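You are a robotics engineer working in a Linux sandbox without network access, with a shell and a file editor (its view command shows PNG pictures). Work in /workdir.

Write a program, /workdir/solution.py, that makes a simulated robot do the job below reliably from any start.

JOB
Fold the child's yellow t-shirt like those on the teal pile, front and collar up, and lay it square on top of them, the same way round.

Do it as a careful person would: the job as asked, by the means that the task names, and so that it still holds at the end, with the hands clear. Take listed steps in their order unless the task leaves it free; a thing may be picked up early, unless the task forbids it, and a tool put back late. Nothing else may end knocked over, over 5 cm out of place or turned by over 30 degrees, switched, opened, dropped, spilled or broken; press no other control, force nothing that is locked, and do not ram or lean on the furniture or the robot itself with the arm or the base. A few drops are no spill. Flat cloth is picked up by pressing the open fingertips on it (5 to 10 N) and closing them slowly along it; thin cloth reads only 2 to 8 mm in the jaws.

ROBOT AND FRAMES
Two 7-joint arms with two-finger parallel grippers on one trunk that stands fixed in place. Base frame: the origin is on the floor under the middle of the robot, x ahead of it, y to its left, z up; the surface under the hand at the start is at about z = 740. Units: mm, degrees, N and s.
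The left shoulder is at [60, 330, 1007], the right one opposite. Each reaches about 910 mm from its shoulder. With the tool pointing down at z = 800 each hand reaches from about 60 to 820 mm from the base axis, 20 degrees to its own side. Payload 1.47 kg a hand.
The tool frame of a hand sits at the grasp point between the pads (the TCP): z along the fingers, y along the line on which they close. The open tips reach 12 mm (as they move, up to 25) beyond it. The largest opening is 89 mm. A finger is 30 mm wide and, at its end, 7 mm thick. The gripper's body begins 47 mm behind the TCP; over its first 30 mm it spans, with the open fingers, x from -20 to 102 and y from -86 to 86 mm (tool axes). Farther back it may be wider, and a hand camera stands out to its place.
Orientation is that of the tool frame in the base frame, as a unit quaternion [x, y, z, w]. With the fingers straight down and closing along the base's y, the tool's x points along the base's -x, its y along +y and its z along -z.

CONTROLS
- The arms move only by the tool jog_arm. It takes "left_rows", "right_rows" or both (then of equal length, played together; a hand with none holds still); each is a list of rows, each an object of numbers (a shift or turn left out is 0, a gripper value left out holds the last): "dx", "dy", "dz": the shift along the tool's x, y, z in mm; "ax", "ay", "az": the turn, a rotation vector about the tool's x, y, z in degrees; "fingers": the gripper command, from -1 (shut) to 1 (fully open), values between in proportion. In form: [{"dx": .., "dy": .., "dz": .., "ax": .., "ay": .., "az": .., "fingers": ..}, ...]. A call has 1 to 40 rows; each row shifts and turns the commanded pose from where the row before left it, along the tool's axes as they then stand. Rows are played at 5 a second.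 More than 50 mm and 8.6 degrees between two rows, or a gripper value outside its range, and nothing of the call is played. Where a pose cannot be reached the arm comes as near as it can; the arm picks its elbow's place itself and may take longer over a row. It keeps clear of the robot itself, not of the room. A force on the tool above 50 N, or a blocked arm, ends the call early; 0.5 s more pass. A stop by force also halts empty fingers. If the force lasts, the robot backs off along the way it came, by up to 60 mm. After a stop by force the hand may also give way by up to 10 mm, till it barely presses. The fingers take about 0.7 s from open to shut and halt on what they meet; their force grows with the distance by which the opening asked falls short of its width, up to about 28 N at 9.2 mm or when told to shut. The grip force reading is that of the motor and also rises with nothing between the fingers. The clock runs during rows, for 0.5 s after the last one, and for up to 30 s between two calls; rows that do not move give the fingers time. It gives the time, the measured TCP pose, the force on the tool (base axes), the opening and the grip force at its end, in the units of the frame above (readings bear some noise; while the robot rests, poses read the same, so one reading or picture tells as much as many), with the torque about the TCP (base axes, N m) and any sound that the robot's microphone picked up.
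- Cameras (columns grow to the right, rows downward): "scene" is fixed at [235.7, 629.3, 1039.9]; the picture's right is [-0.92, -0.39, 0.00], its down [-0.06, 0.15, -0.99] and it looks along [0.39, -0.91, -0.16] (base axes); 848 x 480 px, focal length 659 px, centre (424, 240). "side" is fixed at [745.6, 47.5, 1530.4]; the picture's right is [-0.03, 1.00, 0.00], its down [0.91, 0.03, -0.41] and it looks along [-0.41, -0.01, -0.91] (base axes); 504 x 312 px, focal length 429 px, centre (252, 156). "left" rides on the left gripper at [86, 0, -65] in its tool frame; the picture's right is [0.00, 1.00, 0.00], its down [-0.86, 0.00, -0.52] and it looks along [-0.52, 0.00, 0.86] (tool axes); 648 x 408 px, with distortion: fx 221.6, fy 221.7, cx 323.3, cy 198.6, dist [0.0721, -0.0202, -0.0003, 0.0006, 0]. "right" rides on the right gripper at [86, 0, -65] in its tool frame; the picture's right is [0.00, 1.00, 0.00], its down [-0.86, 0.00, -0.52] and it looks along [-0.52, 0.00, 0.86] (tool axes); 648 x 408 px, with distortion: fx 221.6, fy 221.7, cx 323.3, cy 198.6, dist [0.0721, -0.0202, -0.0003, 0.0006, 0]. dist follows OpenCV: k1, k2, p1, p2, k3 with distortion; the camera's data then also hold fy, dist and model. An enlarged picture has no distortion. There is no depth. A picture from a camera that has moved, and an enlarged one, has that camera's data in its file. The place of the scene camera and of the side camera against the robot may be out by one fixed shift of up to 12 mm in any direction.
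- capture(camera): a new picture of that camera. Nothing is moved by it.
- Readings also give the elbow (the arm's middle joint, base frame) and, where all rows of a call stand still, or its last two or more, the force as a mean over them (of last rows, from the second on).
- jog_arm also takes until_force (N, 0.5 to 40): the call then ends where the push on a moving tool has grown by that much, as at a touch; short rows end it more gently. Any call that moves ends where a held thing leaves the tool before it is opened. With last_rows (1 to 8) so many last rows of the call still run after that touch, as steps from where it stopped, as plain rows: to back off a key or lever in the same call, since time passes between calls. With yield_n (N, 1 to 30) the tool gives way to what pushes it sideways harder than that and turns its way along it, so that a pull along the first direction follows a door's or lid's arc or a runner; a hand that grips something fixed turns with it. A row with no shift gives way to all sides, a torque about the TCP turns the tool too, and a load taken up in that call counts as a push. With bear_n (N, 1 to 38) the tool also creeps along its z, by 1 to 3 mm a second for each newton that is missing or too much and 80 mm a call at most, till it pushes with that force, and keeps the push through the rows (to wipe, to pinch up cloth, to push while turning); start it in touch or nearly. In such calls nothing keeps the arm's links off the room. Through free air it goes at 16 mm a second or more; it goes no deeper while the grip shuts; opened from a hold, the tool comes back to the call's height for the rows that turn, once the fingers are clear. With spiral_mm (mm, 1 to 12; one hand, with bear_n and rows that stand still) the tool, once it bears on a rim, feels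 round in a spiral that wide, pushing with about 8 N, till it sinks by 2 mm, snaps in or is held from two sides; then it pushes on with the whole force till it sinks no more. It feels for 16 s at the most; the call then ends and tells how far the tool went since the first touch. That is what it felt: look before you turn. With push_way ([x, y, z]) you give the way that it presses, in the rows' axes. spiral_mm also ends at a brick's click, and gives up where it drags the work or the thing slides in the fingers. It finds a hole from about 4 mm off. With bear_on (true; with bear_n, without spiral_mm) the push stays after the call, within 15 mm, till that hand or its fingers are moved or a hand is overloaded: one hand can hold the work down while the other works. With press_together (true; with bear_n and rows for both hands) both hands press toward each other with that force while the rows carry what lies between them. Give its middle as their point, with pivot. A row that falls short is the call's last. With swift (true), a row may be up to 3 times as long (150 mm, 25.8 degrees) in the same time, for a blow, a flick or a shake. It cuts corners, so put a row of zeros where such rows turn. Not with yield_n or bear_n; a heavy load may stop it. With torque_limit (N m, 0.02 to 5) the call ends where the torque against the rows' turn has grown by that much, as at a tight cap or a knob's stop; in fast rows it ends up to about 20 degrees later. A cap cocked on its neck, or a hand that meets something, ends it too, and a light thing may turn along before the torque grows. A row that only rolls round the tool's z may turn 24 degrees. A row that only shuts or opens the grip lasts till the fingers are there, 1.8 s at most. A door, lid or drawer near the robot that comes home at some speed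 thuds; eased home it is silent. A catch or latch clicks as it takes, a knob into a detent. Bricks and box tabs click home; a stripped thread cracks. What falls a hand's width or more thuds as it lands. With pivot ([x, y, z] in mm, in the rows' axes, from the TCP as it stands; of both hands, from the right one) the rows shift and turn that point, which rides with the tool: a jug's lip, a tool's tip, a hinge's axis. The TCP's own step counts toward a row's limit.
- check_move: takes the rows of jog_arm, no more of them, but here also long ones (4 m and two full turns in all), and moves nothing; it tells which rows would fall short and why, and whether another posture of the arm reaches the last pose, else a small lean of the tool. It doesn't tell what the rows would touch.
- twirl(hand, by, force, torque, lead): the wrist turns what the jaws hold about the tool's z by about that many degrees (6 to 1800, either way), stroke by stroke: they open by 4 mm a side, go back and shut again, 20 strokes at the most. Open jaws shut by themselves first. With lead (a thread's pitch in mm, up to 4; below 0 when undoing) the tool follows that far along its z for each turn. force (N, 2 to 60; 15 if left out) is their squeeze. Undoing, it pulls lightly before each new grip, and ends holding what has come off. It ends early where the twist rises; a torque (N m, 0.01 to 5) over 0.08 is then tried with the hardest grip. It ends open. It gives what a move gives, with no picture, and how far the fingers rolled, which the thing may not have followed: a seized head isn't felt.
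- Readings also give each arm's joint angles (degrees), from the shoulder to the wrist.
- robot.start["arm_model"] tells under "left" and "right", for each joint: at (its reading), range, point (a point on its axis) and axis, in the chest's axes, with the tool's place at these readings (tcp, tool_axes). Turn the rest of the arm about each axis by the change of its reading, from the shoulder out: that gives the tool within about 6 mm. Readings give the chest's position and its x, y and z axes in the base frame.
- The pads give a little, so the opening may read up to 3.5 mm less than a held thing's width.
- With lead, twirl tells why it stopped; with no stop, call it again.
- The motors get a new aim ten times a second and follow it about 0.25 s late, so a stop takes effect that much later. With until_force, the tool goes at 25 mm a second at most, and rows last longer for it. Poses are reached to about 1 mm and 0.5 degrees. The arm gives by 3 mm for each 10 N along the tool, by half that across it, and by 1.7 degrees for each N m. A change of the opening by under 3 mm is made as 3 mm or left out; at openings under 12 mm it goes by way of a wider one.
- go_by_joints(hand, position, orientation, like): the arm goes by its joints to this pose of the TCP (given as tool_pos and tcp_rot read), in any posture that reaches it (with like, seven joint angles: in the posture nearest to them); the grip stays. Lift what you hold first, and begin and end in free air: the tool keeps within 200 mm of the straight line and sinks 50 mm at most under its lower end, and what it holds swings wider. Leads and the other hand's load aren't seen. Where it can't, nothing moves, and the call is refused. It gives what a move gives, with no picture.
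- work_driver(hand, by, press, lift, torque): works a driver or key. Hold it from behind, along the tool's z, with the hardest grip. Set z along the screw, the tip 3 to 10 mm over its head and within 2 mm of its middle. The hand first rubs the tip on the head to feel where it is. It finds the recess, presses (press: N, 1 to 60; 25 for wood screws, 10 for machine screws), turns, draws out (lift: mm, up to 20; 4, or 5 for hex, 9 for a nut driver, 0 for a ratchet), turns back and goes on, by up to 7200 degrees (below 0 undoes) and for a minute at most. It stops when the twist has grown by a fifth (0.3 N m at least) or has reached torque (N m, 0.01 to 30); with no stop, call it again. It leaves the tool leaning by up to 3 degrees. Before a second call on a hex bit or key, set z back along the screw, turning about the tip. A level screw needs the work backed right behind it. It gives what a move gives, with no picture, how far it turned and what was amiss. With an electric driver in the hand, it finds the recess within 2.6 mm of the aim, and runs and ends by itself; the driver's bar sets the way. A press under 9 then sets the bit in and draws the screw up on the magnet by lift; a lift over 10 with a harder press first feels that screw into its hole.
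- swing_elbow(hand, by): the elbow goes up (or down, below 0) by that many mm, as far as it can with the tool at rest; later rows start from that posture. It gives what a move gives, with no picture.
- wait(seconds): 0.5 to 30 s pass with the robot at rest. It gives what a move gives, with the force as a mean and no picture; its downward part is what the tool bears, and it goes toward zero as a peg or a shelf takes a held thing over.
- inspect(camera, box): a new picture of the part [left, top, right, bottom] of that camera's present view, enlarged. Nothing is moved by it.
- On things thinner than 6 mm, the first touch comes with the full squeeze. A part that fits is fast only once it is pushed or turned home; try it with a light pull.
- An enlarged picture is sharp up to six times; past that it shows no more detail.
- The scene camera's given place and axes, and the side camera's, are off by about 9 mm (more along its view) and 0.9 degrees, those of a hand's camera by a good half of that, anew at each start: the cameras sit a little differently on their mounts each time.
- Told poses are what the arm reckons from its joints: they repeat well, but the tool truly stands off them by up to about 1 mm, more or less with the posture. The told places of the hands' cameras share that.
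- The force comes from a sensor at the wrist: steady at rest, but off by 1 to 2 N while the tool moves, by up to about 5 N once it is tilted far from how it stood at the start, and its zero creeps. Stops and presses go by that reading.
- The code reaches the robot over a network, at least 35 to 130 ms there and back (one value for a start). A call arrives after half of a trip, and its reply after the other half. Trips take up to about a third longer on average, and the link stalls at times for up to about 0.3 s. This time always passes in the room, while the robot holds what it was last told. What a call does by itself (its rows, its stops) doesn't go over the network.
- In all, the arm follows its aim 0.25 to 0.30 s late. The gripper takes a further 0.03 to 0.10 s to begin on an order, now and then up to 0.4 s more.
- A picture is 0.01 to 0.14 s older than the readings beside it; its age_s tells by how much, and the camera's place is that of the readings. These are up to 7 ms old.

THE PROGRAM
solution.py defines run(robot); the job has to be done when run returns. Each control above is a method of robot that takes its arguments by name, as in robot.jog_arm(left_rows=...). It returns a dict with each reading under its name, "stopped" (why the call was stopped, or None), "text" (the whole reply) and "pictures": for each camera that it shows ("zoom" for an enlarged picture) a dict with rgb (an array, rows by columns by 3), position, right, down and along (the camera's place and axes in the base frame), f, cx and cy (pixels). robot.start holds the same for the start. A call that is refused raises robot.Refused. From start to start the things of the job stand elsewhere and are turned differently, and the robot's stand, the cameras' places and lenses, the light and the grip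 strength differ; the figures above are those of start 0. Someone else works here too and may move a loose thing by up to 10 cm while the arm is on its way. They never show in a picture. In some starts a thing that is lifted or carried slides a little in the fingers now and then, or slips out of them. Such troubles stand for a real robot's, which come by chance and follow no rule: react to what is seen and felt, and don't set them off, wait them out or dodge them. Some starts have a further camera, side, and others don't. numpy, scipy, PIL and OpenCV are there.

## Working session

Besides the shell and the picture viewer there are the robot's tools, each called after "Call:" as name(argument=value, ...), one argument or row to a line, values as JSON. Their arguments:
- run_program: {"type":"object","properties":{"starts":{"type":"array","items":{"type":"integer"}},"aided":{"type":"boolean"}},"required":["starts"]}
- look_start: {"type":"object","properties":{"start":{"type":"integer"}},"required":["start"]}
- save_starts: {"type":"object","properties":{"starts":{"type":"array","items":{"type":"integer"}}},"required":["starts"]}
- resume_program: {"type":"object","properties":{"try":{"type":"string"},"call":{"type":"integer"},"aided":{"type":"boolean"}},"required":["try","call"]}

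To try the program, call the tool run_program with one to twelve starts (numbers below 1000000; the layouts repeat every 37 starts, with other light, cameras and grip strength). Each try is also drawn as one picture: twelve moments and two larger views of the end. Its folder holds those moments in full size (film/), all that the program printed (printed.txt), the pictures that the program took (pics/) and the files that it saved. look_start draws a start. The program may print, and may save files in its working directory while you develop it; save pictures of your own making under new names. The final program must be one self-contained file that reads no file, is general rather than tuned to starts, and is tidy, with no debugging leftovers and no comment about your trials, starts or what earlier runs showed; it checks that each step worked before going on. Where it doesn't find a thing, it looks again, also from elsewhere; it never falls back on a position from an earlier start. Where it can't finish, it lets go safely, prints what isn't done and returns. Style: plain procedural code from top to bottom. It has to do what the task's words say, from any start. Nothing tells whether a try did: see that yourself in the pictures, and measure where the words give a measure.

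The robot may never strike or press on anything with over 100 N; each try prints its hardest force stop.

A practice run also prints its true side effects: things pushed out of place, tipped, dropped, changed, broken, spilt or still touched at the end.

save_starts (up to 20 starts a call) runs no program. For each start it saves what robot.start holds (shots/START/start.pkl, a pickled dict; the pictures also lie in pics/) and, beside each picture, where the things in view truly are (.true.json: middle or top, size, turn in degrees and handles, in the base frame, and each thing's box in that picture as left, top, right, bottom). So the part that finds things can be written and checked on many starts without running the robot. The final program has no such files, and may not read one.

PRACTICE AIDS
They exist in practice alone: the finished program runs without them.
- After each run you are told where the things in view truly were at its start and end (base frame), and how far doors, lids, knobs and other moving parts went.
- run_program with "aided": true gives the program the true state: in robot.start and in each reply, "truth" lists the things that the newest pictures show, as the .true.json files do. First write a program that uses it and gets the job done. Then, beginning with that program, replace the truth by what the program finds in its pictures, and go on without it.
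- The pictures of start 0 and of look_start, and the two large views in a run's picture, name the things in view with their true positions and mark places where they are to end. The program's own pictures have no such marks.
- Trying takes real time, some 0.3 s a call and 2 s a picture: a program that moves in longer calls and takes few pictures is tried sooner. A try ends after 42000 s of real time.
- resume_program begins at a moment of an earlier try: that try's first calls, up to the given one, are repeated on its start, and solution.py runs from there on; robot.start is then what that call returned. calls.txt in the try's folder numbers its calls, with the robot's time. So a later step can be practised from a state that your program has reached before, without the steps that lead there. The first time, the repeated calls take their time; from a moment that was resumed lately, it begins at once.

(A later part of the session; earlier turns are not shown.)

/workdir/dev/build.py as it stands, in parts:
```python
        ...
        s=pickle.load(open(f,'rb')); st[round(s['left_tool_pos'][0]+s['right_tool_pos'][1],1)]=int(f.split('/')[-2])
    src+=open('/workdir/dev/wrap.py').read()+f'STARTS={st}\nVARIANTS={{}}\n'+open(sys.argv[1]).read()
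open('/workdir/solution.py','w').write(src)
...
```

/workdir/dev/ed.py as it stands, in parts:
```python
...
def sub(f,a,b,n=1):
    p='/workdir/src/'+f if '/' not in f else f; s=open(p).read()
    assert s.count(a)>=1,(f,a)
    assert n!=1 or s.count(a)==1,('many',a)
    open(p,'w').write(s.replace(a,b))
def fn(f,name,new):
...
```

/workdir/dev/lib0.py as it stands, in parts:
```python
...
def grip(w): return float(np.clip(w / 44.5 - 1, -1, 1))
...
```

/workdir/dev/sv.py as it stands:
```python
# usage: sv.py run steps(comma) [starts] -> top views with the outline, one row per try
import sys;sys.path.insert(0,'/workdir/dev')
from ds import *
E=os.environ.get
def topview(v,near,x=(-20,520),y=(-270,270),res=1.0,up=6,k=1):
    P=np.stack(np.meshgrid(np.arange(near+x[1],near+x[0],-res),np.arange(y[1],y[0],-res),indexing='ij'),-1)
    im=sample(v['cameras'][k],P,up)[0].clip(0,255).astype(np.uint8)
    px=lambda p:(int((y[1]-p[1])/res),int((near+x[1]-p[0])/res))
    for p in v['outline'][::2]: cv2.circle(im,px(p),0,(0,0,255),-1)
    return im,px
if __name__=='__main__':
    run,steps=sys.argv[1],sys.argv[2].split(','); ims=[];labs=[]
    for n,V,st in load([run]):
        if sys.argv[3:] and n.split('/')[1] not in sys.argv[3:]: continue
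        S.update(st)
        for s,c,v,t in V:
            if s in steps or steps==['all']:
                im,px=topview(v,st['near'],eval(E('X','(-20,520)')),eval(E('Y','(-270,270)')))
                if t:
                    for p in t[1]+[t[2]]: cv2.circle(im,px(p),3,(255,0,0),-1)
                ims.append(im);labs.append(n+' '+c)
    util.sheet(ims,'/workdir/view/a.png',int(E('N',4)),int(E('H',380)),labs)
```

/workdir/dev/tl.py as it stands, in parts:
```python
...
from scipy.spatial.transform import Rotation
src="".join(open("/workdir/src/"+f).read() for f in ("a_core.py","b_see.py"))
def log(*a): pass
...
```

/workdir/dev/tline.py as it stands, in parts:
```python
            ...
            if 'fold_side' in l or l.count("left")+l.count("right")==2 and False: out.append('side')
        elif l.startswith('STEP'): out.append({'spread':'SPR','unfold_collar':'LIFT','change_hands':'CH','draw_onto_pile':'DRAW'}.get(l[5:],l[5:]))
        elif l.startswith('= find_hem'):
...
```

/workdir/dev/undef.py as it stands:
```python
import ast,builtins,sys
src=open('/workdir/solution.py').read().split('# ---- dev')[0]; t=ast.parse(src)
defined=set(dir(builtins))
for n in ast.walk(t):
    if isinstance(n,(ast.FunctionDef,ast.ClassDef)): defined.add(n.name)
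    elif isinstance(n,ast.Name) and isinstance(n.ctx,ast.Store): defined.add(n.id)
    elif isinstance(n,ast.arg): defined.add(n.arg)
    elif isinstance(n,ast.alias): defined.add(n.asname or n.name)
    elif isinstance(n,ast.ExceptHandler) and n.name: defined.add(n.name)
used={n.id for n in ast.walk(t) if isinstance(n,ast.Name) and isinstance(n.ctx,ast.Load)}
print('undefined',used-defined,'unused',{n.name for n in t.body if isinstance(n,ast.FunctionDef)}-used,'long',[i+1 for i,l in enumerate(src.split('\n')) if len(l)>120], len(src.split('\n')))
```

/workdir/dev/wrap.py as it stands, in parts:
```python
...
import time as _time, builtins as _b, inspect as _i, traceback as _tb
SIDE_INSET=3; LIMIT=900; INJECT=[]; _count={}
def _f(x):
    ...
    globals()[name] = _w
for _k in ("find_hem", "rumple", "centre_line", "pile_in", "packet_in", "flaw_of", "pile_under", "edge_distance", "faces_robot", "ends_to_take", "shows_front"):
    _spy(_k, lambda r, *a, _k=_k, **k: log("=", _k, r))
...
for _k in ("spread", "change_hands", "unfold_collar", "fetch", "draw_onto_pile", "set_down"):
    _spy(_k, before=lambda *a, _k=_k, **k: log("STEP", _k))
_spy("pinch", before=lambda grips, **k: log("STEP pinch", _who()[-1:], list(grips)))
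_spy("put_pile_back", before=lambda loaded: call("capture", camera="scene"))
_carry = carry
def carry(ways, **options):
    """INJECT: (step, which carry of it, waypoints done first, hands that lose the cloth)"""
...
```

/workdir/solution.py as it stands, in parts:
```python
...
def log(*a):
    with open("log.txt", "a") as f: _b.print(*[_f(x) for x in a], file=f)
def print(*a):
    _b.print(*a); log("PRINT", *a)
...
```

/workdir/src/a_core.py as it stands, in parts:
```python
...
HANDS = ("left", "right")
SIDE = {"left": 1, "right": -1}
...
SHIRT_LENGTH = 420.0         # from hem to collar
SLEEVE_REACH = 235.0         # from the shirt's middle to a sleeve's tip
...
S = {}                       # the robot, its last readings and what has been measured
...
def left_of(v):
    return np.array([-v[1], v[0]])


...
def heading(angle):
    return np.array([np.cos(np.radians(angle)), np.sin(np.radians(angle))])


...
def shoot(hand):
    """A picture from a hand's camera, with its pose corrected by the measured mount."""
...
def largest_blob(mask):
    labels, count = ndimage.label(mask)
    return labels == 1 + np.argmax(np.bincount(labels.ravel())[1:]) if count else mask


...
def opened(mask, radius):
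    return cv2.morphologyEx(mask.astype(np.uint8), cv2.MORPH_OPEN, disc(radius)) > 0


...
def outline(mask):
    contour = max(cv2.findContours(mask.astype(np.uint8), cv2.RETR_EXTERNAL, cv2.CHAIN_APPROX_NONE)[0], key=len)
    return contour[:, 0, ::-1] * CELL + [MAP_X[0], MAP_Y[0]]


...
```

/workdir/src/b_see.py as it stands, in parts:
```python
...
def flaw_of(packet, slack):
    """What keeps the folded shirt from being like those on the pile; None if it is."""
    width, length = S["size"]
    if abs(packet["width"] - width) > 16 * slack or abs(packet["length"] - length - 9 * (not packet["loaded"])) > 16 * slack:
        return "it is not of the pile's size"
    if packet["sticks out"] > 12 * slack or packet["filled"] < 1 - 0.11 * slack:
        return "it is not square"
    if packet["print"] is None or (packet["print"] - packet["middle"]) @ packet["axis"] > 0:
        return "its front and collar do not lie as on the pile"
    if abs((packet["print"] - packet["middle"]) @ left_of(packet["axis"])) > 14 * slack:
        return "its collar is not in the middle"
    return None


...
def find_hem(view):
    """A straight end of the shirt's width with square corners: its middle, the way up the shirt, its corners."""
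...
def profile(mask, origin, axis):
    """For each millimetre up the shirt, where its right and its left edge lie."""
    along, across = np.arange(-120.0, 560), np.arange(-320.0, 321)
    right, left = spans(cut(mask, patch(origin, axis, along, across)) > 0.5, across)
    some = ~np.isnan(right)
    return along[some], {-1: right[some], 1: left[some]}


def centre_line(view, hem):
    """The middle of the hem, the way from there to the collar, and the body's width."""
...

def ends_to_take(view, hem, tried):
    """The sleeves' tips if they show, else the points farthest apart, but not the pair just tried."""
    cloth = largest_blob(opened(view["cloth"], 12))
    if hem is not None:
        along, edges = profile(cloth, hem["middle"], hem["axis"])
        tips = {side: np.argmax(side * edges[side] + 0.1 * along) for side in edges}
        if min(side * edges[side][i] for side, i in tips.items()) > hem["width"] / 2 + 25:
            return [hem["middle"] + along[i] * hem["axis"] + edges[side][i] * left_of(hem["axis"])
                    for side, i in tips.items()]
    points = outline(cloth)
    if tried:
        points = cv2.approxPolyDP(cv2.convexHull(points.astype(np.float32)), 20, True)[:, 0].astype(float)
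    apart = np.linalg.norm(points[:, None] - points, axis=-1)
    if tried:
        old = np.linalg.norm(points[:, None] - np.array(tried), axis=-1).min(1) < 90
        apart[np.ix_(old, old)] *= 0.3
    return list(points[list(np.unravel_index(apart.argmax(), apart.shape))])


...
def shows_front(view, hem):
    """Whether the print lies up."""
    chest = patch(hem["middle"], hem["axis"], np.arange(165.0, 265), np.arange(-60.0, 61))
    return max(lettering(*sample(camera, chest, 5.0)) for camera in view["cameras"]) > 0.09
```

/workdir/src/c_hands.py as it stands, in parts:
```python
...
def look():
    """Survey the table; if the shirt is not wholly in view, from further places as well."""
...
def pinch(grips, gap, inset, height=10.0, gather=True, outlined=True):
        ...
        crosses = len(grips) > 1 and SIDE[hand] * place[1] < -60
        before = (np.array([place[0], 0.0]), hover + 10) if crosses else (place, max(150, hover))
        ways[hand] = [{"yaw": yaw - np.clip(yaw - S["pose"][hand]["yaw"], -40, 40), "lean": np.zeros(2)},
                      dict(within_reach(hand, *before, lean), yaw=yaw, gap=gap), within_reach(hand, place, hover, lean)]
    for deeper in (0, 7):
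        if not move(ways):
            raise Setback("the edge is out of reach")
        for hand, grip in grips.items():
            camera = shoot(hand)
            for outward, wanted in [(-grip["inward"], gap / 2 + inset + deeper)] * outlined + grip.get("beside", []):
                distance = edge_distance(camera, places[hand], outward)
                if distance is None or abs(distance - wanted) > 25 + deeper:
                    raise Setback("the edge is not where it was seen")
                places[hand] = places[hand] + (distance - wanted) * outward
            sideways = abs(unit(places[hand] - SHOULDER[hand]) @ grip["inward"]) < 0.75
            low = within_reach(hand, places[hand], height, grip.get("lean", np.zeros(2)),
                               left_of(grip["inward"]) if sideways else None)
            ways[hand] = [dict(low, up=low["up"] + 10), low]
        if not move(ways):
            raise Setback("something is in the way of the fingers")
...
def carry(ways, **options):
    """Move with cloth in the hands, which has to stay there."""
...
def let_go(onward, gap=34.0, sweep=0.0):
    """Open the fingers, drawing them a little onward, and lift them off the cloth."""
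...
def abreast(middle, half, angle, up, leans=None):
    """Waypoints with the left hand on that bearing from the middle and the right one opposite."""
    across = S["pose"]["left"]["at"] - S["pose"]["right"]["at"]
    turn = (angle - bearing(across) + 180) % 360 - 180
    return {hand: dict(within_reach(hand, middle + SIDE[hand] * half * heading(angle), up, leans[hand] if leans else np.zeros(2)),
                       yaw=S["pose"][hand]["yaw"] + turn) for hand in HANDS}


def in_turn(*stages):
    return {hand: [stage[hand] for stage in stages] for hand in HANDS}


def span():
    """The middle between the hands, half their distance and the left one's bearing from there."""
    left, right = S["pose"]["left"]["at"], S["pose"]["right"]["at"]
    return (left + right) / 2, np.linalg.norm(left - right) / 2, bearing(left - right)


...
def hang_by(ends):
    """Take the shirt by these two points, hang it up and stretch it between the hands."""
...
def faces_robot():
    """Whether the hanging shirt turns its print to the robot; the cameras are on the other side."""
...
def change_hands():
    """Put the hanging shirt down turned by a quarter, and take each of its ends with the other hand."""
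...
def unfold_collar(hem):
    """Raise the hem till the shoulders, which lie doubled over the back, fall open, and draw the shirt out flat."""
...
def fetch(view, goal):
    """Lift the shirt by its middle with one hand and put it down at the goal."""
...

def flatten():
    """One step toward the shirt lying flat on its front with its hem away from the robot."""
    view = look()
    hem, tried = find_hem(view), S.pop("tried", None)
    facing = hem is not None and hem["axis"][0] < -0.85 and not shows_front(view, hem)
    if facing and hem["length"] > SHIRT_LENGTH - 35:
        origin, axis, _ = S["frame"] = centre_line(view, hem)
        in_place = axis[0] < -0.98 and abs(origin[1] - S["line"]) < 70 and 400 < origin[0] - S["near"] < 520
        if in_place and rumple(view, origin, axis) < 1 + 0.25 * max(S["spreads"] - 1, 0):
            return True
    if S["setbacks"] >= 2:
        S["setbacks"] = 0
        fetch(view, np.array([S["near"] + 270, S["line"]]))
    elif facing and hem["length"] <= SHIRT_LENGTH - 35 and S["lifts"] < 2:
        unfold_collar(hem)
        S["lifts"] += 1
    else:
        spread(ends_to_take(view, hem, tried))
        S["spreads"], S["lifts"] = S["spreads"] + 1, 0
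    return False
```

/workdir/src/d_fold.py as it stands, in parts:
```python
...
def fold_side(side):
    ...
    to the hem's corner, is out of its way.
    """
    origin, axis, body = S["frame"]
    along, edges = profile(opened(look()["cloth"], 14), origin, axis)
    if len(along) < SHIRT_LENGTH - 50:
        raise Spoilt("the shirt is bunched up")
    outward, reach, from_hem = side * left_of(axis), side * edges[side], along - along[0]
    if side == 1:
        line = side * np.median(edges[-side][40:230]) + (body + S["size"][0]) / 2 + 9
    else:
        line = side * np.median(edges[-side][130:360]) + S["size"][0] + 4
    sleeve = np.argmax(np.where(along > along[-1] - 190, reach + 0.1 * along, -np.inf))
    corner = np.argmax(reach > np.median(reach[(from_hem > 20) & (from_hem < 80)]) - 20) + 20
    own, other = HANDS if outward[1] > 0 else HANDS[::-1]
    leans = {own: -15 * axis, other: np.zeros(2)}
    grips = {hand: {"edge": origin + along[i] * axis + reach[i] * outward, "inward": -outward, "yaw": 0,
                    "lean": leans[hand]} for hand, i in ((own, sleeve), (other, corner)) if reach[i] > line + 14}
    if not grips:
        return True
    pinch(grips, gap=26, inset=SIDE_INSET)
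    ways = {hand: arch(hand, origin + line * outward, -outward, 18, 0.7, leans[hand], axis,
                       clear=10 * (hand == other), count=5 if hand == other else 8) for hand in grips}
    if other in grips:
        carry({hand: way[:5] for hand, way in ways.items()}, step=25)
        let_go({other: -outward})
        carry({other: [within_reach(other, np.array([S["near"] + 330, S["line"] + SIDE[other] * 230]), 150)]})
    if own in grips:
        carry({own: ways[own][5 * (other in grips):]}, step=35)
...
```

View /workdir/view/a.png

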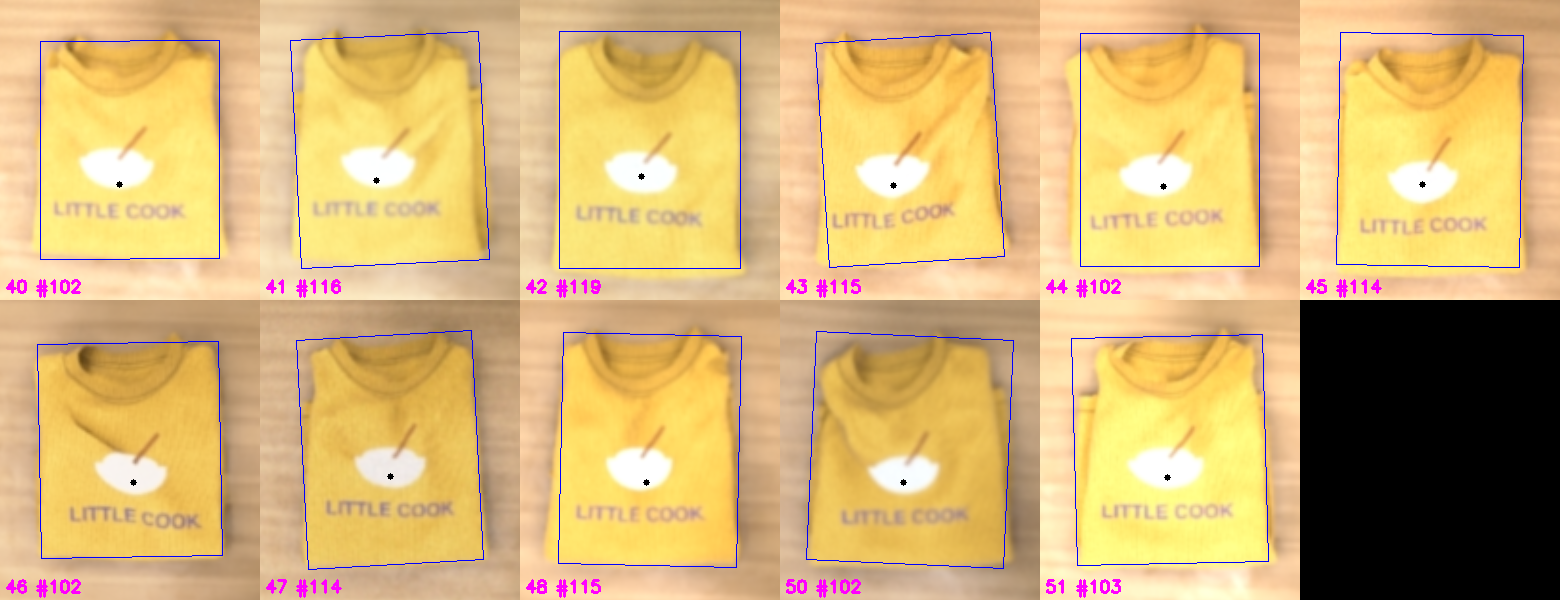

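View /workdir/start0/pics/000_side.png

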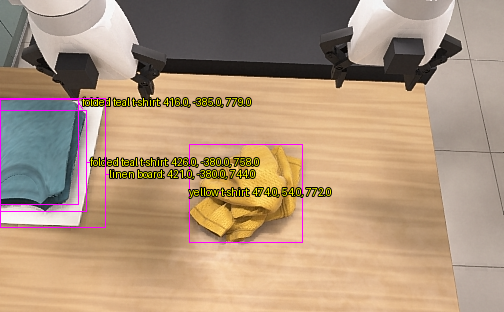

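```bash
cd /workdir && python - <<'EOF'
import re,glob,numpy as np
for d in sorted(glob.glob('runs/015_start*')):
    t=open(d+'/log.txt').read()
    c=re.search(r'= centre_line \[\[(\S+) (\S+)\], \[(\S+) (\S+)\], (\S+)\]',t[t.rindex('= centre_line',0,t.index('= strip')):]) if '= strip' in t else None
    if not c: continue
    o=np.array([float(c[1]),float(c[2])]);a=np.array([float(c[3]),float(c[4])]);body=float(c[5])
    s=re.search(r'= strip \{middle: \[(\S+) (\S+)\], axis: \[(\S+) (\S+)\], length: (\S+), width: (\S+),',t)
    m=np.array([float(s[1]),float(s[2])])
    p=re.search(r'= packet_in \{middle: \[(\S+) (\S+)\], axis: \[(\S+) (\S+)\], length: (\S+), width: (\S+),.*print: \[(\S+) (\S+)\]',t)
    pm=np.array([float(p[1]),float(p[2])]);pa=np.array([float(p[3]),float(p[4])]);pr=np.array([float(p[7]),float(p[8])])
    print(d[-2:],'body',body,'strip off +y %.0f'%((m-o)@np.array([a[1],-a[0]])),'W',s[6],'packet W',p[6],'print +y %.0f'%((pr-pm)@np.array([-pa[1],pa[0]])), re.search(r'= near (.*)',t)[1])
EOF
grep -n "line = " src_v3/d_fold.py src_v2/d_fold.py 2>/dev/null; grep -n "line = " runs/014_start0/solution.py; grep -n "pinch(grips" runs/014_start0/solution.py
```

```text
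40 body 315.0 strip off +y -9 W 175.0 packet W 179.0 print +y 10 210.0 0.000 [181.0, 220.0]
41 body 315.0 strip off +y -5 W 177.0 packet W 189.0 print +y 15 252.0 -20.0 [181.0, 219.0]
42 body 307.0 strip off +y -9 W 175.0 packet W 181.0 print +y 9 240.0 0.000 [181.0, 219.0]
43 body 319.0 strip off +y -9 W 175.0 packet W 176.0 print +y 19 212.0 0.000 [181.0, 218.0]
44 body 313.0 strip off +y -3 W 177.0 packet W 179.0 print +y 7 210.0 0.000 [179.0, 219.0]
45 body 321.0 strip off +y -6 W 183.0 packet W 183.0 print +y 7 246.0 0.000 [181.0, 221.0]
46 body 311.0 strip off +y 5 W 181.0 packet W 181.0 print +y -3 296.0 0.000 [183.0, 219.0]
47 body 319.0 strip off +y -4 W 177.0 packet W 175.0 print +y 1 250.0 0.000 [183.0, 221.0]
48 body 315.0 strip off +y -4 W 183.0 packet W 178.0 print +y 3 250.0 -20.0 [181.0, 219.0]
50 body 307.0 strip off +y -3 W 187.0 packet W 197.0 print +y 5 212.0 0.000 [183.0, 220.0]
51 body 313.0 strip off +y -7 W 177.0 packet W 191.0 print +y 4 210.0 0.000 [182.0, 219.0]
473:    line = np.interp(depth, depth[visible], (yellowness(colour) * seen).sum(1)[visible] / seen.sum(1)[visible])
579:def pinch(grips, gap, inset=3.0, height=10.0, gather=True, outlined=True):
799:    pinch(grips, HALF_GAP, inset=HALF_INSET, height=18)
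862:    pinch(grips, PACKET_GAP, inset=PACKET_INSET, height=30)
```

```bash
cd /workdir && rm -f view/*.png; N=6 H=260 python dev/sv.py 015 all 49 2>&1 | tail -3; python dev/tline.py 015 49 41 43
```

```text
49: - SPR hem(296) LIFT hem(415) r1.2 SPR hem(335) LIFT hem(359) LIFT hem(365) SPR hem(341) LIFT hem(355) LIFT hem(360) SPR hem(346) LIFT hem(365) LIFT hem(375) SPR hem(342) LIFT hem(360) LIFT <AGAIN: flatten did not succeed.> hem(365) LIFT hem(368) LIFT hem(365) SPR hem(342) LIFT hem(356) LIFT hem(356) SPR hem(337) LIFT hem(356) LIFT hem(358) SPR hem(339) LIFT hem(357) LIFT hem(365) SPR <OVER> t=905.0
41: - SPR CH hem(301) LIFT hem(434) r0.00 sideLR sideLR s434x177 s239x191 p229x189 <AGAIN: its collar is not in the middle.> - SPR hem(344 turned) SPR hem(379 turned) SPR <flatten: the edge is not where it was seen.> set_down hem(380 turned) SPR hem(392 turned) SPR - SPR - SPR - SPR CH - SPR CH - SPR CH - SPR hem(326) LIFT hem(436) FRONT SPR CH hem(330) LIFT <OVER> t=902.5
43: - SPR CH hem(307) LIFT hem(430) r0.15 sideLR sideLR s429x175 s228x181 p225x176 <AGAIN: its collar is not in the middle.> - SPR - SPR - SPR CH - SPR - SPR hem(326) LIFT hem(427) FRONT SPR CH hem(317) LIFT hem(408) r0.45 sideLR sideLR s410x175 s243x179 p229x178 p230x177 DRAW <CRASH Traceback (most recent call last):> t=777.3
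```

View /workdir/view/a.png

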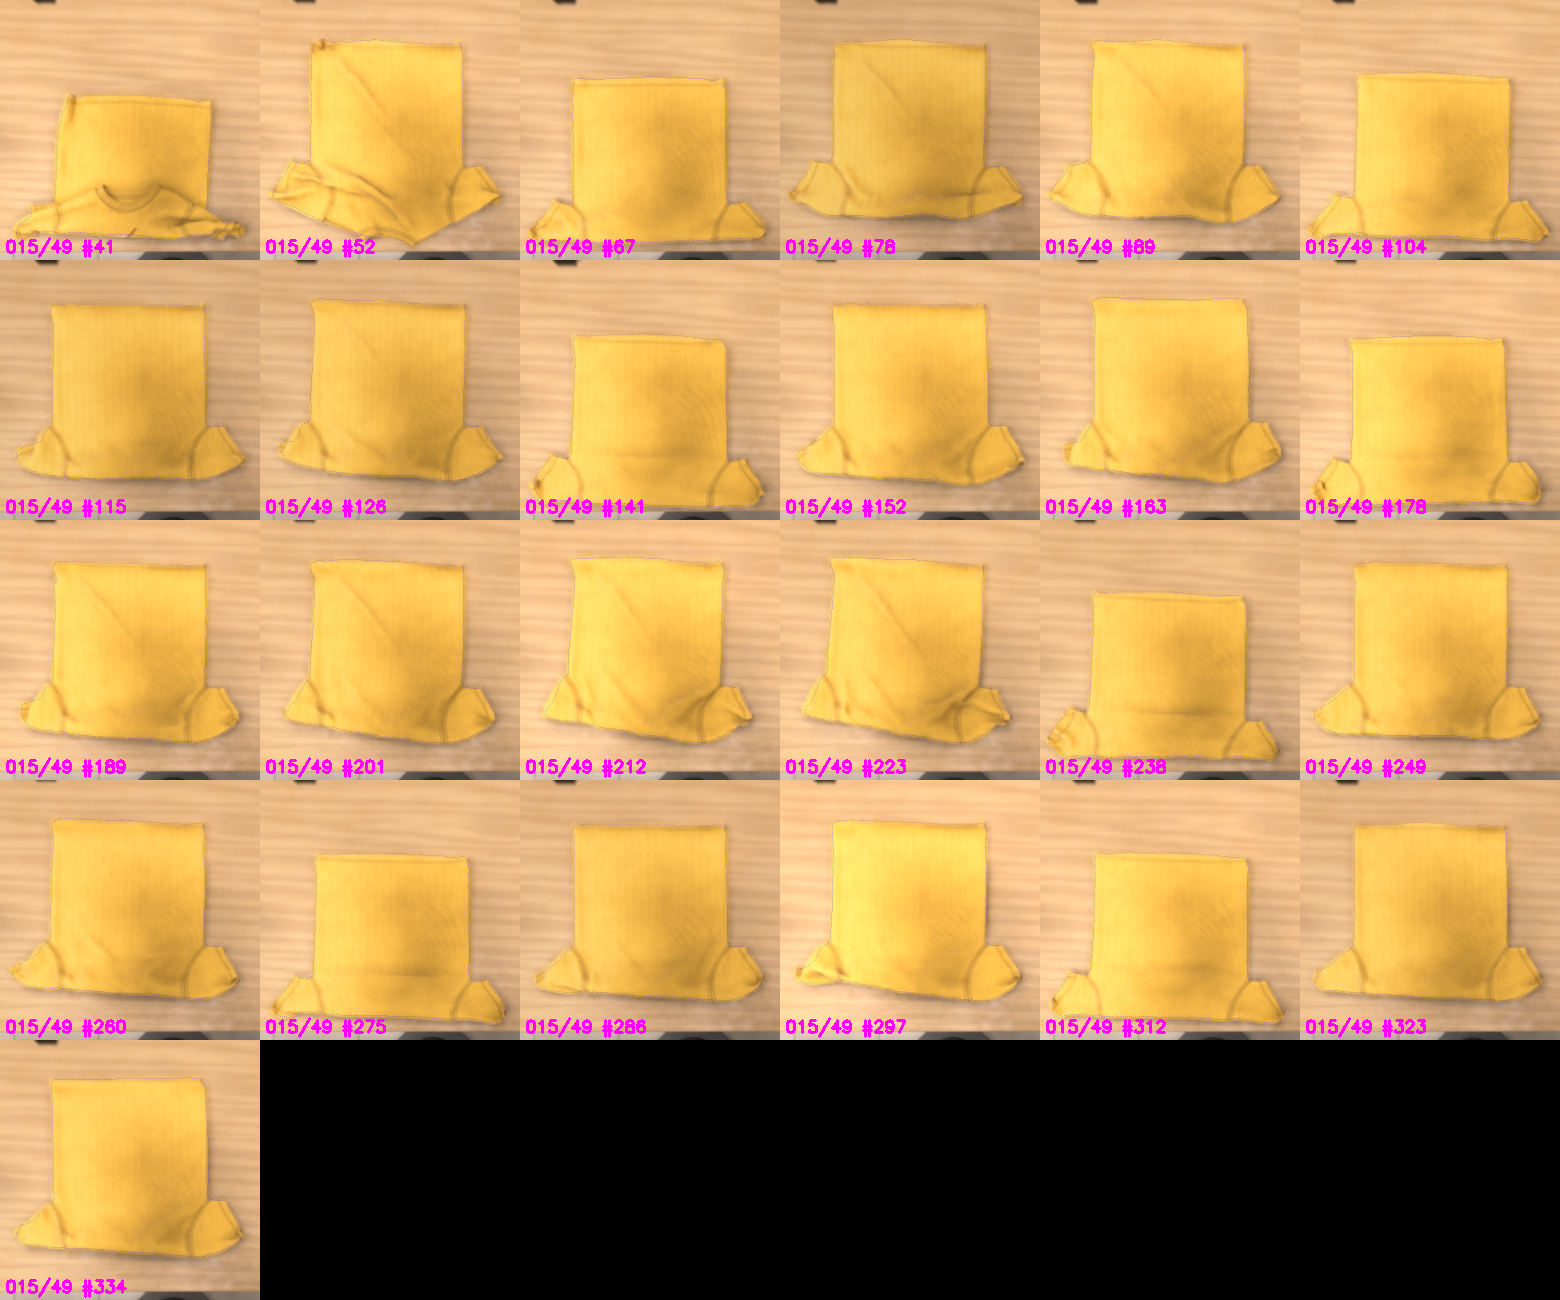

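```bash
cd /workdir && cp -r src src_v4 && python - <<'EOF'
import sys; sys.path.insert(0,'dev')
from ed import *
sub('c_hands.py','''            camera = shoot(hand)
            for outward, wanted in [(-grip["inward"], gap / 2 + inset + deeper)] * outlined + grip.get("beside", []):
''','''            camera = shoot(hand)
            edges = [(-grip["inward"], gap / 2 + inset + deeper)] if outlined else []
            for outward, wanted in edges + grip.get("beside", []):
''')
sub('d_fold.py','inset=SIDE_INSET','inset=3')
sub('d_fold.py','(body + S["size"][0]) / 2 + 9','(body + S["size"][0]) / 2 + 4')
sub('d_fold.py','+ S["size"][0] + 4\n','+ S["size"][0] + 3\n')
sub('b_see.py','> 14 * slack:','> 20 * slack:')
fn('c_hands.py','spread','''
def spread(ends, back_up):
    """Stretch the shirt between these two points and draw it out over the table, on its front.

    The shoulders of a shirt taken up from its front hang down on that side and would end up under
    it, so they are stroked open over the table's edge.
    """
    hang_by(sorted(ends, key=lambda point: -point[1]))
    if span()[1] > SLEEVE_REACH - 20 and not faces_robot():
        change_hands()
    half, edge = span()[1] - 5, np.array([S["near"], S["line"]])
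    path = [(440, 400), (450, 335), (270, 185)]
    path += [(30, 125), (-45, 110), (-45, 20), (50, 14), (65, 7)] if back_up else [(68, 30), (40, 7)]
    carry(in_turn(*[abreast(edge + [x, 0], half, 90, up) for x, up in path]), step=40)
    S["tried"] = [S["pose"][hand]["at"] for hand in HANDS]
    let_go({hand: SIDE[hand] * heading(90) for hand in HANDS})
''')
fn('b_see.py','ends_to_take','''
def sleeve_tips(view, hem):
    """The tips of both sleeves; None unless they stand out from the body."""
    along, edges = profile(largest_blob(opened(view["cloth"], 12)), hem["middle"], hem["axis"])
    tips = {side: np.argmax(side * edges[side] + 0.1 * along) for side in edges}
    if min(side * edges[side][i] for side, i in tips.items()) < hem["width"] / 2 + 25:
        return None
    return [hem["middle"] + along[i] * hem["axis"] + edges[side][i] * left_of(hem["axis"]) for side, i in tips.items()]


def among(points, others):
    """Which of the points lie close to one of the others."""
    return np.linalg.norm(np.array(points)[:, None] - np.array(others), axis=-1).min(1) < 90


def far_ends(view, tried):
    """The shirt's points that lie farthest apart, but not the pair just tried."""
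    points = outline(largest_blob(opened(view["cloth"], 12)))
    if tried:
        points = cv2.approxPolyDP(cv2.convexHull(points.astype(np.float32)), 20, True)[:, 0].astype(float)
    apart = np.linalg.norm(points[:, None] - points, axis=-1)
    if tried:
        apart[np.ix_(among(points, tried), among(points, tried))] *= 0.3
    return list(points[list(np.unravel_index(apart.argmax(), apart.shape))])
''')
fn('c_hands.py','flatten','''
def flatten():
    """One step toward the shirt lying flat on its front with its hem away from the robot."""
    view = look()
    hem, tried = find_hem(view), S.pop("tried", None)
    back_up = hem is not None and not shows_front(view, hem)
    facing = back_up and hem["axis"][0] < -0.85
    if facing and hem["length"] > SHIRT_LENGTH - 35:
        origin, axis, _ = S["frame"] = centre_line(view, hem)
        in_place = axis[0] < -0.98 and abs(origin[1] - S["line"]) < 70 and 400 < origin[0] - S["near"] < 520
        if in_place and rumple(view, origin, axis) < 1 + 0.25 * max(S["spreads"] - 1, 0):
            return True
    if S["setbacks"] >= 2:
        S["setbacks"] = 0
        fetch(view, np.array([S["near"] + 270, S["line"]]))
    elif facing and hem["length"] <= SHIRT_LENGTH - 35 and S["lifts"] < (2 if hem["length"] < 340 else 1):
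        unfold_collar(hem)
        S["lifts"] += 1
    else:
        tips = sleeve_tips(view, hem) if hem else None
        if tips and not (back_up and tried and among(tips, tried).all()):
            spread(tips, back_up)
        else:
            spread(far_ends(view, tried), False)
        S["spreads"], S["lifts"] = S["spreads"] + 1, 0
    return False
''')
sub('/workdir/dev/wrap.py','SIDE_INSET=3; LIMIT=900;','FORCE=0; LIMIT=620;')
sub('/workdir/dev/wrap.py','"ends_to_take"','"sleeve_tips", "far_ends"')
sub('/workdir/dev/wrap.py','''_carry = carry
''','''_rumple = rumple
def rumple(*a):
    r = _rumple(*a)
    _count["rumple"] = _count.get("rumple", 0) + 1
    return 5 if _count["rumple"] <= FORCE else r
_carry = carry
''')
sub('/workdir/dev/wrap.py','''log("STEP", _k))''','''log("STEP", _k + ("_rock" if _k == "spread" and a[1] else "")))''')
EOF
sed -i "s/{'spread':'SPR',/{'spread':'SPR','spread_rock':'ROCK',/" dev/tline.py
echo 'VARIANTS={s:dict(FORCE=1) for s in (3,12,9,1)}' > dev/v1.py; python dev/build.py dev/v1.py && python dev/undef.py
```

```text
undefined set() unused {'run'} long [131, 440, 755, 756, 800, 840, 1043] 1129
```

```bash
cd /workdir && tail -3 solution.py | cut -c1-200 && grep -n "def spread" -A18 src/c_hands.py && ls runs | tail -2
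```

```text
STARTS={385.3: 3, 200.5: 32, 275.8: 23, 204.5: 33, 310.2: 8, 240.1: 5, 344.0: 17, 285.1: 35, 163.7: 26, 279.3: 27, 154.6: 21, 219.5: 9, 310.1: 2, 60.5: 11, 355.0: 25, 189.5: 13, 133.0: 6, 278.9: 14, 2
VARIANTS={}
VARIANTS={s:dict(FORCE=1) for s in (3,12,9,1)}
271:def spread(ends, back_up):
272-    """Stretch the shirt between these two points and draw it out over the table, on its front.
273-
274-    The shoulders of a shirt taken up from its front hang down on that side and would end up under
275-    it, so they are stroked open over the table's edge.
276-    """
277-    hang_by(sorted(ends, key=lambda point: -point[1]))
278-    if span()[1] > SLEEVE_REACH - 20 and not faces_robot():
279-        change_hands()
280-    half, edge = span()[1] - 5, np.array([S["near"], S["line"]])
281-    path = [(440, 400), (450, 335), (270, 185)]
282-    path += [(30, 125), (-45, 110), (-45, 20), (50, 14), (65, 7)] if back_up else [(68, 30), (40, 7)]
283-    carry(in_turn(*[abreast(edge + [x, 0], half, 90, up) for x, up in path]), step=40)
284-    S["tried"] = [S["pose"][hand]["at"] for hand in HANDS]
285-    let_go({hand: SIDE[hand] * heading(90) for hand in HANDS})
286-
287-
288-def unfold_collar(hem):
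289-    """Raise the hem till the shoulders, which lie doubled over the back, fall open, and draw the shirt out flat."""
015_start50
015_start51
```

Call:
run_program(
  starts=[3,12,9,1,0,4,5,7,8,10,2,11],
)

```text
start 3: the program ran to its end; ended at 418 s after 201 calls; force stops 0; side effects: none; picture: runs/016_start3/film.png
truly, at the start (base frame, mm): yellow t-shirt middle [474.0, 4.0, 772.0], its own corners (two of the hem, then the upper outer ends) [[395.0, 0.0, 741.0], [467.0, 9.0, 741.0], [523.0, -94.0, 741.0], [419.0, 81.0, 741.0]], the middle of its top edge [558.0, -18.0, 745.0], 20% lying open; folded teal t-shirt middle [409.0, -439.0, 779.0], turned -88.0 degrees; folded teal t-shirt middle [420.0, -434.0, 758.0], turned -91.0 degrees; linen board middle [415.0, -434.0, 744.0], turned -89.0 degrees
truly, at the end (base frame, mm): yellow t-shirt middle [397.0, -436.0, 803.0], its own corners (two of the hem, then the upper outer ends) [[481.0, -411.0, 799.0], [483.0, -459.0, 800.0], [436.0, -403.0, 806.0], [393.0, -430.0, 794.0]], the middle of its top edge [506.0, -437.0, 791.0], 26% lying open
Setback in flatten: the way is blocked.
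The shirt lies folded on the pile.

start 12: the program ran to its end; ended at 534 s after 269 calls; force stops 0; side effects: none; picture: runs/016_start12/film.png
truly, at the start (base frame, mm): yellow t-shirt middle [524.0, -96.0, 772.0], its own corners (two of the hem, then the upper outer ends) [[445.0, -100.0, 741.0], [517.0, -91.0, 741.0], [573.0, -194.0, 741.0], [469.0, -19.0, 741.0]], the middle of its top edge [608.0, -118.0, 745.0], 20% lying open
truly, at the end (base frame, mm): yellow t-shirt middle [450.0, -531.0, 801.0], its own corners (two of the hem, then the upper outer ends) [[556.0, -456.0, 799.0], [528.0, -558.0, 797.0], [484.0, -484.0, 799.0], [445.0, -558.0, 794.0]], the middle of its top edge [561.0, -521.0, 793.0], 29% lying open
Setback in flatten: the way is blocked.
Setback in fold_side: the fingers closed on nothing.
Setback in fold_side: the fingers closed on nothing.
Setback in fold_side: the cloth slipped from the fingers.
Setback in fold_side: the fingers closed on nothing.
The shirt has to be spread again: fold_side did not succeed.
The shirt lies folded on the pile.

start 9: the program ran to its end; ended at 415 s after 197 calls; force stops 0; side effects: none; picture: runs/016_start9/film.png
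truly, at the start (base frame, mm): yellow t-shirt middle [574.0, -96.0, 772.0], its own corners (two of the hem, then the upper outer ends) [[495.0, -100.0, 741.0], [567.0, -91.0, 741.0], [623.0, -194.0, 741.0], [519.0, -19.0, 741.0]], the middle of its top edge [658.0, -118.0, 745.0], 20% lying open; folded teal t-shirt middle [516.0, -534.0, 779.0], turned -89.0 degrees; folded teal t-shirt middle [526.0, -530.0, 758.0], turned -91.0 degrees; linen board middle [521.0, -530.0, 744.0], turned -90.0 degrees
truly, at the end (base frame, mm): yellow t-shirt middle [517.0, -531.0, 803.0], its own corners (two of the hem, then the upper outer ends) [[608.0, -508.0, 801.0], [592.0, -591.0, 805.0], [571.0, -509.0, 809.0], [519.0, -532.0, 794.0]], the middle of its top edge [623.0, -525.0, 793.0], 28% lying open
The shirt lies folded on the pile.

start 1: the program ran to its end; ended at 621 s after 257 calls; force stops 0; side effects: none; picture: runs/016_start1/film.png
truly, at the start (base frame, mm): yellow t-shirt middle [474.0, 4.0, 772.0], its own corners (two of the hem, then the upper outer ends) [[395.0, 0.0, 741.0], [467.0, 9.0, 741.0], [523.0, -94.0, 741.0], [419.0, 81.0, 741.0]], the middle of its top edge [558.0, -18.0, 745.0], 20% lying open; folded teal t-shirt middle [410.0, -438.0, 779.0], turned -88.0 degrees; folded teal t-shirt middle [420.0, -434.0, 758.0], turned -91.0 degrees; linen board middle [415.0, -434.0, 744.0], turned -90.0 degrees
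truly, at the end (base frame, mm): yellow t-shirt middle [317.0, 30.0, 748.0], its own corners (two of the hem, then the upper outer ends) [[262.0, -246.0, 762.0], [478.0, -84.0, 749.0], [421.0, 233.0, 749.0], [406.0, -17.0, 741.0]], the middle of its top edge [278.0, 198.0, 742.0], 53% lying open; folded teal t-shirt middle [410.0, -438.0, 779.0], turned -88.0 degrees; folded teal t-shirt middle [420.0, -434.0, 758.0], turned -91.0 degrees; linen board middle [415.0, -434.0, 744.0], turned -90.0 degrees
Setback in flatten: the way is blocked.
Setback in fold_in_half: the cloth slipped from the fingers.
Setback in fold_in_half: the way is blocked.
Setback in fold_in_half: the way is blocked.
Setback in fold_in_half: the way is blocked.
The shirt has to be spread again: fold_in_half did not succeed.
OVER

start 0: the program ran to its end; ended at 330 s after 170 calls; force stops 0; side effects: none; picture: runs/016_start0/film.png
truly, at the start (base frame, mm): yellow t-shirt middle [474.0, 54.0, 772.0], its own corners (two of the hem, then the upper outer ends) [[395.0, 50.0, 741.0], [467.0, 59.0, 741.0], [523.0, -44.0, 741.0], [419.0, 131.0, 741.0]], the middle of its top edge [558.0, 32.0, 745.0], 20% lying open; folded teal t-shirt middle [416.0, -385.0, 779.0], turned -89.0 degrees; folded teal t-shirt middle [426.0, -380.0, 758.0], turned -91.0 degrees; linen board middle [421.0, -380.0, 744.0], turned -90.0 degrees
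truly, at the end (base frame, mm): yellow t-shirt middle [406.0, -381.0, 802.0], its own corners (two of the hem, then the upper outer ends) [[479.0, -350.0, 798.0], [482.0, -399.0, 803.0], [434.0, -344.0, 811.0], [443.0, -378.0, 794.0]], the middle of its top edge [516.0, -390.0, 791.0], 28% lying open
The shirt lies folded on the pile.

start 4: the program ran to its end; ended at 385 s after 184 calls; force stops 0; side effects: none; picture: runs/016_start4/film.png
truly, at the start (base frame, mm): yellow t-shirt middle [518.0, -164.0, 772.0], its own corners (two of the hem, then the upper outer ends) [[597.0, -159.0, 741.0], [525.0, -168.0, 741.0], [469.0, -66.0, 741.0], [573.0, -241.0, 741.0]], the middle of its top edge [434.0, -142.0, 745.0], 20% lying open; folded teal t-shirt middle [466.0, -585.0, 779.0], turned -89.0 degrees; folded teal t-shirt middle [476.0, -580.0, 758.0], turned -91.0 degrees
truly, at the end (base frame, mm): yellow t-shirt middle [459.0, -575.0, 803.0], its own corners (two of the hem, then the upper outer ends) [[532.0, -543.0, 799.0], [538.0, -613.0, 799.0], [489.0, -535.0, 813.0], [492.0, -577.0, 795.0]], the middle of its top edge [575.0, -574.0, 787.0], 28% lying open
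The shirt lies folded on the pile.

start 5: the program ran to its end; ended at 621 s after 262 calls; force stops 0; side effects: child tee is still touched; picture: runs/016_start5/film.png
truly, at the start (base frame, mm): yellow t-shirt middle [518.0, -114.0, 772.0], its own corners (two of the hem, then the upper outer ends) [[597.0, -109.0, 741.0], [525.0, -118.0, 741.0], [469.0, -16.0, 741.0], [573.0, -191.0, 741.0]], the middle of its top edge [434.0, -92.0, 745.0], 20% lying open; folded teal t-shirt middle [466.0, -535.0, 779.0], turned -89.0 degrees
truly, at the end (base frame, mm): yellow t-shirt middle [419.0, 28.0, 1079.0], its own corners (two of the hem, then the upper outer ends) [[444.0, -190.0, 1190.0], [428.0, -17.0, 937.0], [474.0, 156.0, 1139.0], [365.0, -53.0, 920.0]], the middle of its top edge [438.0, 76.0, 1110.0], 22% lying open
The shirt has to be spread again: it is not of the pile's size.
Setback in flatten: the cloth slipped from the fingers.
Setback in flatten: the edge is not where it was seen.
Setback in flatten: the cloth slipped from the fingers.
OVER

start 7: the program ran to its end; ended at 335 s after 170 calls; force stops 0; side effects: none; picture: runs/016_start7/film.png
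truly, at the start (base frame, mm): yellow t-shirt middle [474.0, 4.0, 772.0], its own corners (two of the hem, then the upper outer ends) [[395.0, 0.0, 741.0], [467.0, 9.0, 741.0], [523.0, -94.0, 741.0], [419.0, 81.0, 741.0]], the middle of its top edge [558.0, -18.0, 745.0], 20% lying open; folded teal t-shirt middle [416.0, -435.0, 779.0], turned -89.0 degrees; folded teal t-shirt middle [426.0, -430.0, 758.0], turned -91.0 degrees
truly, at the end (base frame, mm): yellow t-shirt middle [401.0, -431.0, 801.0], its own corners (two of the hem, then the upper outer ends) [[480.0, -375.0, 802.0], [448.0, -515.0, 802.0], [435.0, -385.0, 809.0], [449.0, -450.0, 802.0]], the middle of its top edge [518.0, -422.0, 790.0], 31% lying open
The shirt lies folded on the pile.

start 8: the program ran to its end; ended at 385 s after 183 calls; force stops 0; side effects: none; picture: runs/016_start8/film.png
truly, at the start (base frame, mm): yellow t-shirt middle [518.0, -14.0, 772.0], its own corners (two of the hem, then the upper outer ends) [[597.0, -9.0, 741.0], [525.0, -18.0, 741.0], [469.0, 84.0, 741.0], [573.0, -91.0, 741.0]], the middle of its top edge [434.0, 8.0, 745.0], 20% lying open; folded teal t-shirt middle [466.0, -435.0, 779.0], turned -89.0 degrees; folded teal t-shirt middle [476.0, -430.0, 758.0], turned -91.0 degrees; linen board middle [471.0, -430.0, 744.0], turned -90.0 degrees
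truly, at the end (base frame, mm): yellow t-shirt middle [454.0, -434.0, 802.0], its own corners (two of the hem, then the upper outer ends) [[526.0, -392.0, 798.0], [534.0, -470.0, 803.0], [484.0, -407.0, 806.0], [472.0, -472.0, 801.0]], the middle of its top edge [566.0, -432.0, 791.0], 28% lying open
The shirt lies folded on the pile.

start 10: the program ran to its end; ended at 393 s after 182 calls; force stops 0; side effects: none; picture: runs/016_start10/film.png
truly, at the start (base frame, mm): yellow t-shirt middle [518.0, -64.0, 772.0], its own corners (two of the hem, then the upper outer ends) [[597.0, -59.0, 741.0], [525.0, -68.0, 741.0], [469.0, 34.0, 741.0], [573.0, -141.0, 741.0]], the middle of its top edge [434.0, -42.0, 745.0], 20% lying open; folded teal t-shirt middle [466.0, -485.0, 779.0], turned -89.0 degrees; folded teal t-shirt middle [476.0, -480.0, 758.0], turned -91.0 degrees; linen board middle [471.0, -480.0, 744.0], turned -90.0 degrees
truly, at the end (base frame, mm): yellow t-shirt middle [461.0, -485.0, 802.0], its own corners (two of the hem, then the upper outer ends) [[530.0, -439.0, 801.0], [519.0, -526.0, 802.0], [501.0, -448.0, 818.0], [493.0, -522.0, 799.0]], the middle of its top edge [581.0, -482.0, 784.0], 28% lying open
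The shirt lies folded on the pile.

start 2: the program ran to its end; ended at 343 s after 171 calls; force stops 0; side effects: none; picture: runs/016_start2/film.png
truly, at the start (base frame, mm): yellow t-shirt middle [524.0, -96.0, 772.0], its own corners (two of the hem, then the upper outer ends) [[445.0, -100.0, 741.0], [517.0, -91.0, 741.0], [573.0, -194.0, 741.0], [469.0, -19.0, 741.0]], the middle of its top edge [608.0, -118.0, 745.0], 20% lying open; folded teal t-shirt middle [463.0, -541.0, 779.0], turned -88.0 degrees
truly, at the end (base frame, mm): yellow t-shirt middle [446.0, -534.0, 803.0], its own corners (two of the hem, then the upper outer ends) [[508.0, -475.0, 801.0], [529.0, -558.0, 800.0], [476.0, -500.0, 818.0], [462.0, -518.0, 794.0]], the middle of its top edge [561.0, -538.0, 791.0], 28% lying open
The shirt lies folded on the pile.

start 11: the program ran to its end; ended at 381 s after 183 calls; force stops 0; side effects: none; picture: runs/016_start11/film.png
truly, at the start (base frame, mm): yellow t-shirt middle [518.0, -164.0, 772.0], its own corners (two of the hem, then the upper outer ends) [[597.0, -159.0, 741.0], [525.0, -168.0, 741.0], [469.0, -66.0, 741.0], [573.0, -241.0, 741.0]], the middle of its top edge [434.0, -142.0, 745.0], 20% lying open; folded teal t-shirt middle [466.0, -585.0, 779.0], turned -89.0 degrees; folded teal t-shirt middle [476.0, -580.0, 758.0], turned -91.0 degrees; linen board middle [471.0, -580.0, 744.0], turned -90.0 degrees
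truly, at the end (base frame, mm): yellow t-shirt middle [447.0, -584.0, 803.0], its own corners (two of the hem, then the upper outer ends) [[520.0, -564.0, 798.0], [530.0, -615.0, 800.0], [484.0, -552.0, 816.0], [468.0, -498.0, 801.0]], the middle of its top edge [558.0, -596.0, 791.0], 26% lying open
The shirt lies folded on the pile.
```

```bash
cd /workdir && python dev/tline.py 016; rm -f view/*.png; python dev/f5.py 016
```

```text
0: - SPR hem(296) LIFT hem(424) r0.29 sideLR sideLR s424x183 s224x181 p222x183 p223x183 DRAW p220x185L p220x185L p220x185L p220x185L p220x185L set_down <The shirt lies folded on the pile.> t=329.8
1: - SPR hem(300) LIFT hem(424) r0.29 ROCK <flatten: the way is blocked.> set_down hem(264) LIFT hem(430) r0.50 sideLR sideLR s437x179 SLIP <fold_in_half: the cloth slipped from the fingers.> set_down s431x177 <fold_in_half: the way is blocked.> set_down s419x181 <fold_in_half: the way is blocked.> set_down s412x183 <fold_in_half: the way is blocked.> set_down <AGAIN: fold_in_half did not succeed.> - SPR - SPR hem(433 turned) FRONT SPR CH - SPR CH <OVER> t=621.0
2: - SPR hem(299) LIFT hem(428) r0.57 sideLR sideLR s432x179 s239x185 p231x181 p231x181 DRAW p219x187L p219x187L p217x187L p219x187L p220x187L set_down <The shirt lies folded on the pile.> t=342.6
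3: - SPR hem(298) LIFT hem(433) r0.31 ROCK <flatten: the way is blocked.> set_down hem(263) LIFT hem(432) r0.17 sideLR sideLR s435x173 s235x175 p224x170 p224x172 DRAW p215x173L p215x175L p213x175L p213x175L p214x173L set_down <The shirt lies folded on the pile.> t=417.8
4: - SPR CH hem(301) LIFT hem(423) r0.57 sideLR sideLR s428x179 s238x187 p234x183 p236x183 DRAW p225x181L p221x183L p221x183L p221x181L p223x181L set_down <The shirt lies folded on the pile.> t=384.8
5: - SPR CH hem(326) LIFT hem(424) r0.20 sideLR sideLR s433x181 s220x199 p209x193 <AGAIN: it is not of the pile's size.> - SPR SLIP <flatten: the cloth slipped from the fingers.> set_down - SPR <flatten: the edge is not where it was seen.> set_down - fetch - SPR SLIP <flatten: the cloth slipped from the fingers.> set_down - SPR - SPR CH - SPR - SPR - SPR - SPR <OVER> t=621.0
7: - SPR hem(290) LIFT hem(420) r0.21 sideLR sideLR s422x187 s231x200 p232x198 p232x196 DRAW p227x195L p227x197L p228x197L p228x197L p227x196L set_down <The shirt lies folded on the pile.> t=334.7
8: - SPR CH hem(303) LIFT hem(427) r0.10 sideLR sideLR s433x174 s231x181 p225x185 p224x185 DRAW p218x184L p217x185L p216x185L p216x185L p218x185L set_down <The shirt lies folded on the pile.> t=385.4
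9: - SPR hem(303) LIFT hem(436) r0.42 ROCK hem(255) LIFT hem(427) r0.44 sideLR sideLR s437x177 s238x189 p226x183 p226x183 DRAW p212x184L p213x185L p212x183L p210x183L p213x185L set_down <The shirt lies folded on the pile.> t=415.0
10: - SPR CH hem(300) LIFT hem(431) r0.15 sideLR sideLR s435x177 s242x197 p237x189 p237x189 DRAW p225x177L p223x177L p225x177L p222x175L p226x177L set_down <The shirt lies folded on the pile.> t=393.2
11: - SPR CH hem(304) LIFT hem(427) r0.42 sideLR sideLR s430x175 s226x185 p218x181 p219x181 DRAW p214x177L p215x176L p214x176L p214x177L p216x175L set_down <The shirt lies folded on the pile.> t=380.9
12: - SPR hem(290) LIFT hem(426) r1.9 ROCK <flatten: the way is blocked.> set_down hem(254) LIFT hem(428) r0.15 miss miss <fold_side: the fingers closed on nothing.> set_down miss sideR <fold_side: the fingers closed on nothing.> set_down sideLR <fold_side: the cloth slipped from the fingers.> set_down sideR sideR <fold_side: the fingers closed on nothing.> set_down <AGAIN: fold_side did not succeed.> hem(432) r0.58 sideLR sideLR s439x182 s231x203 p229x201 p229x201 DRAW p213x195L p213x195L p212x195L p211x195L p214x195L set_down <The shirt lies folded on the pile.> t=534.3
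```

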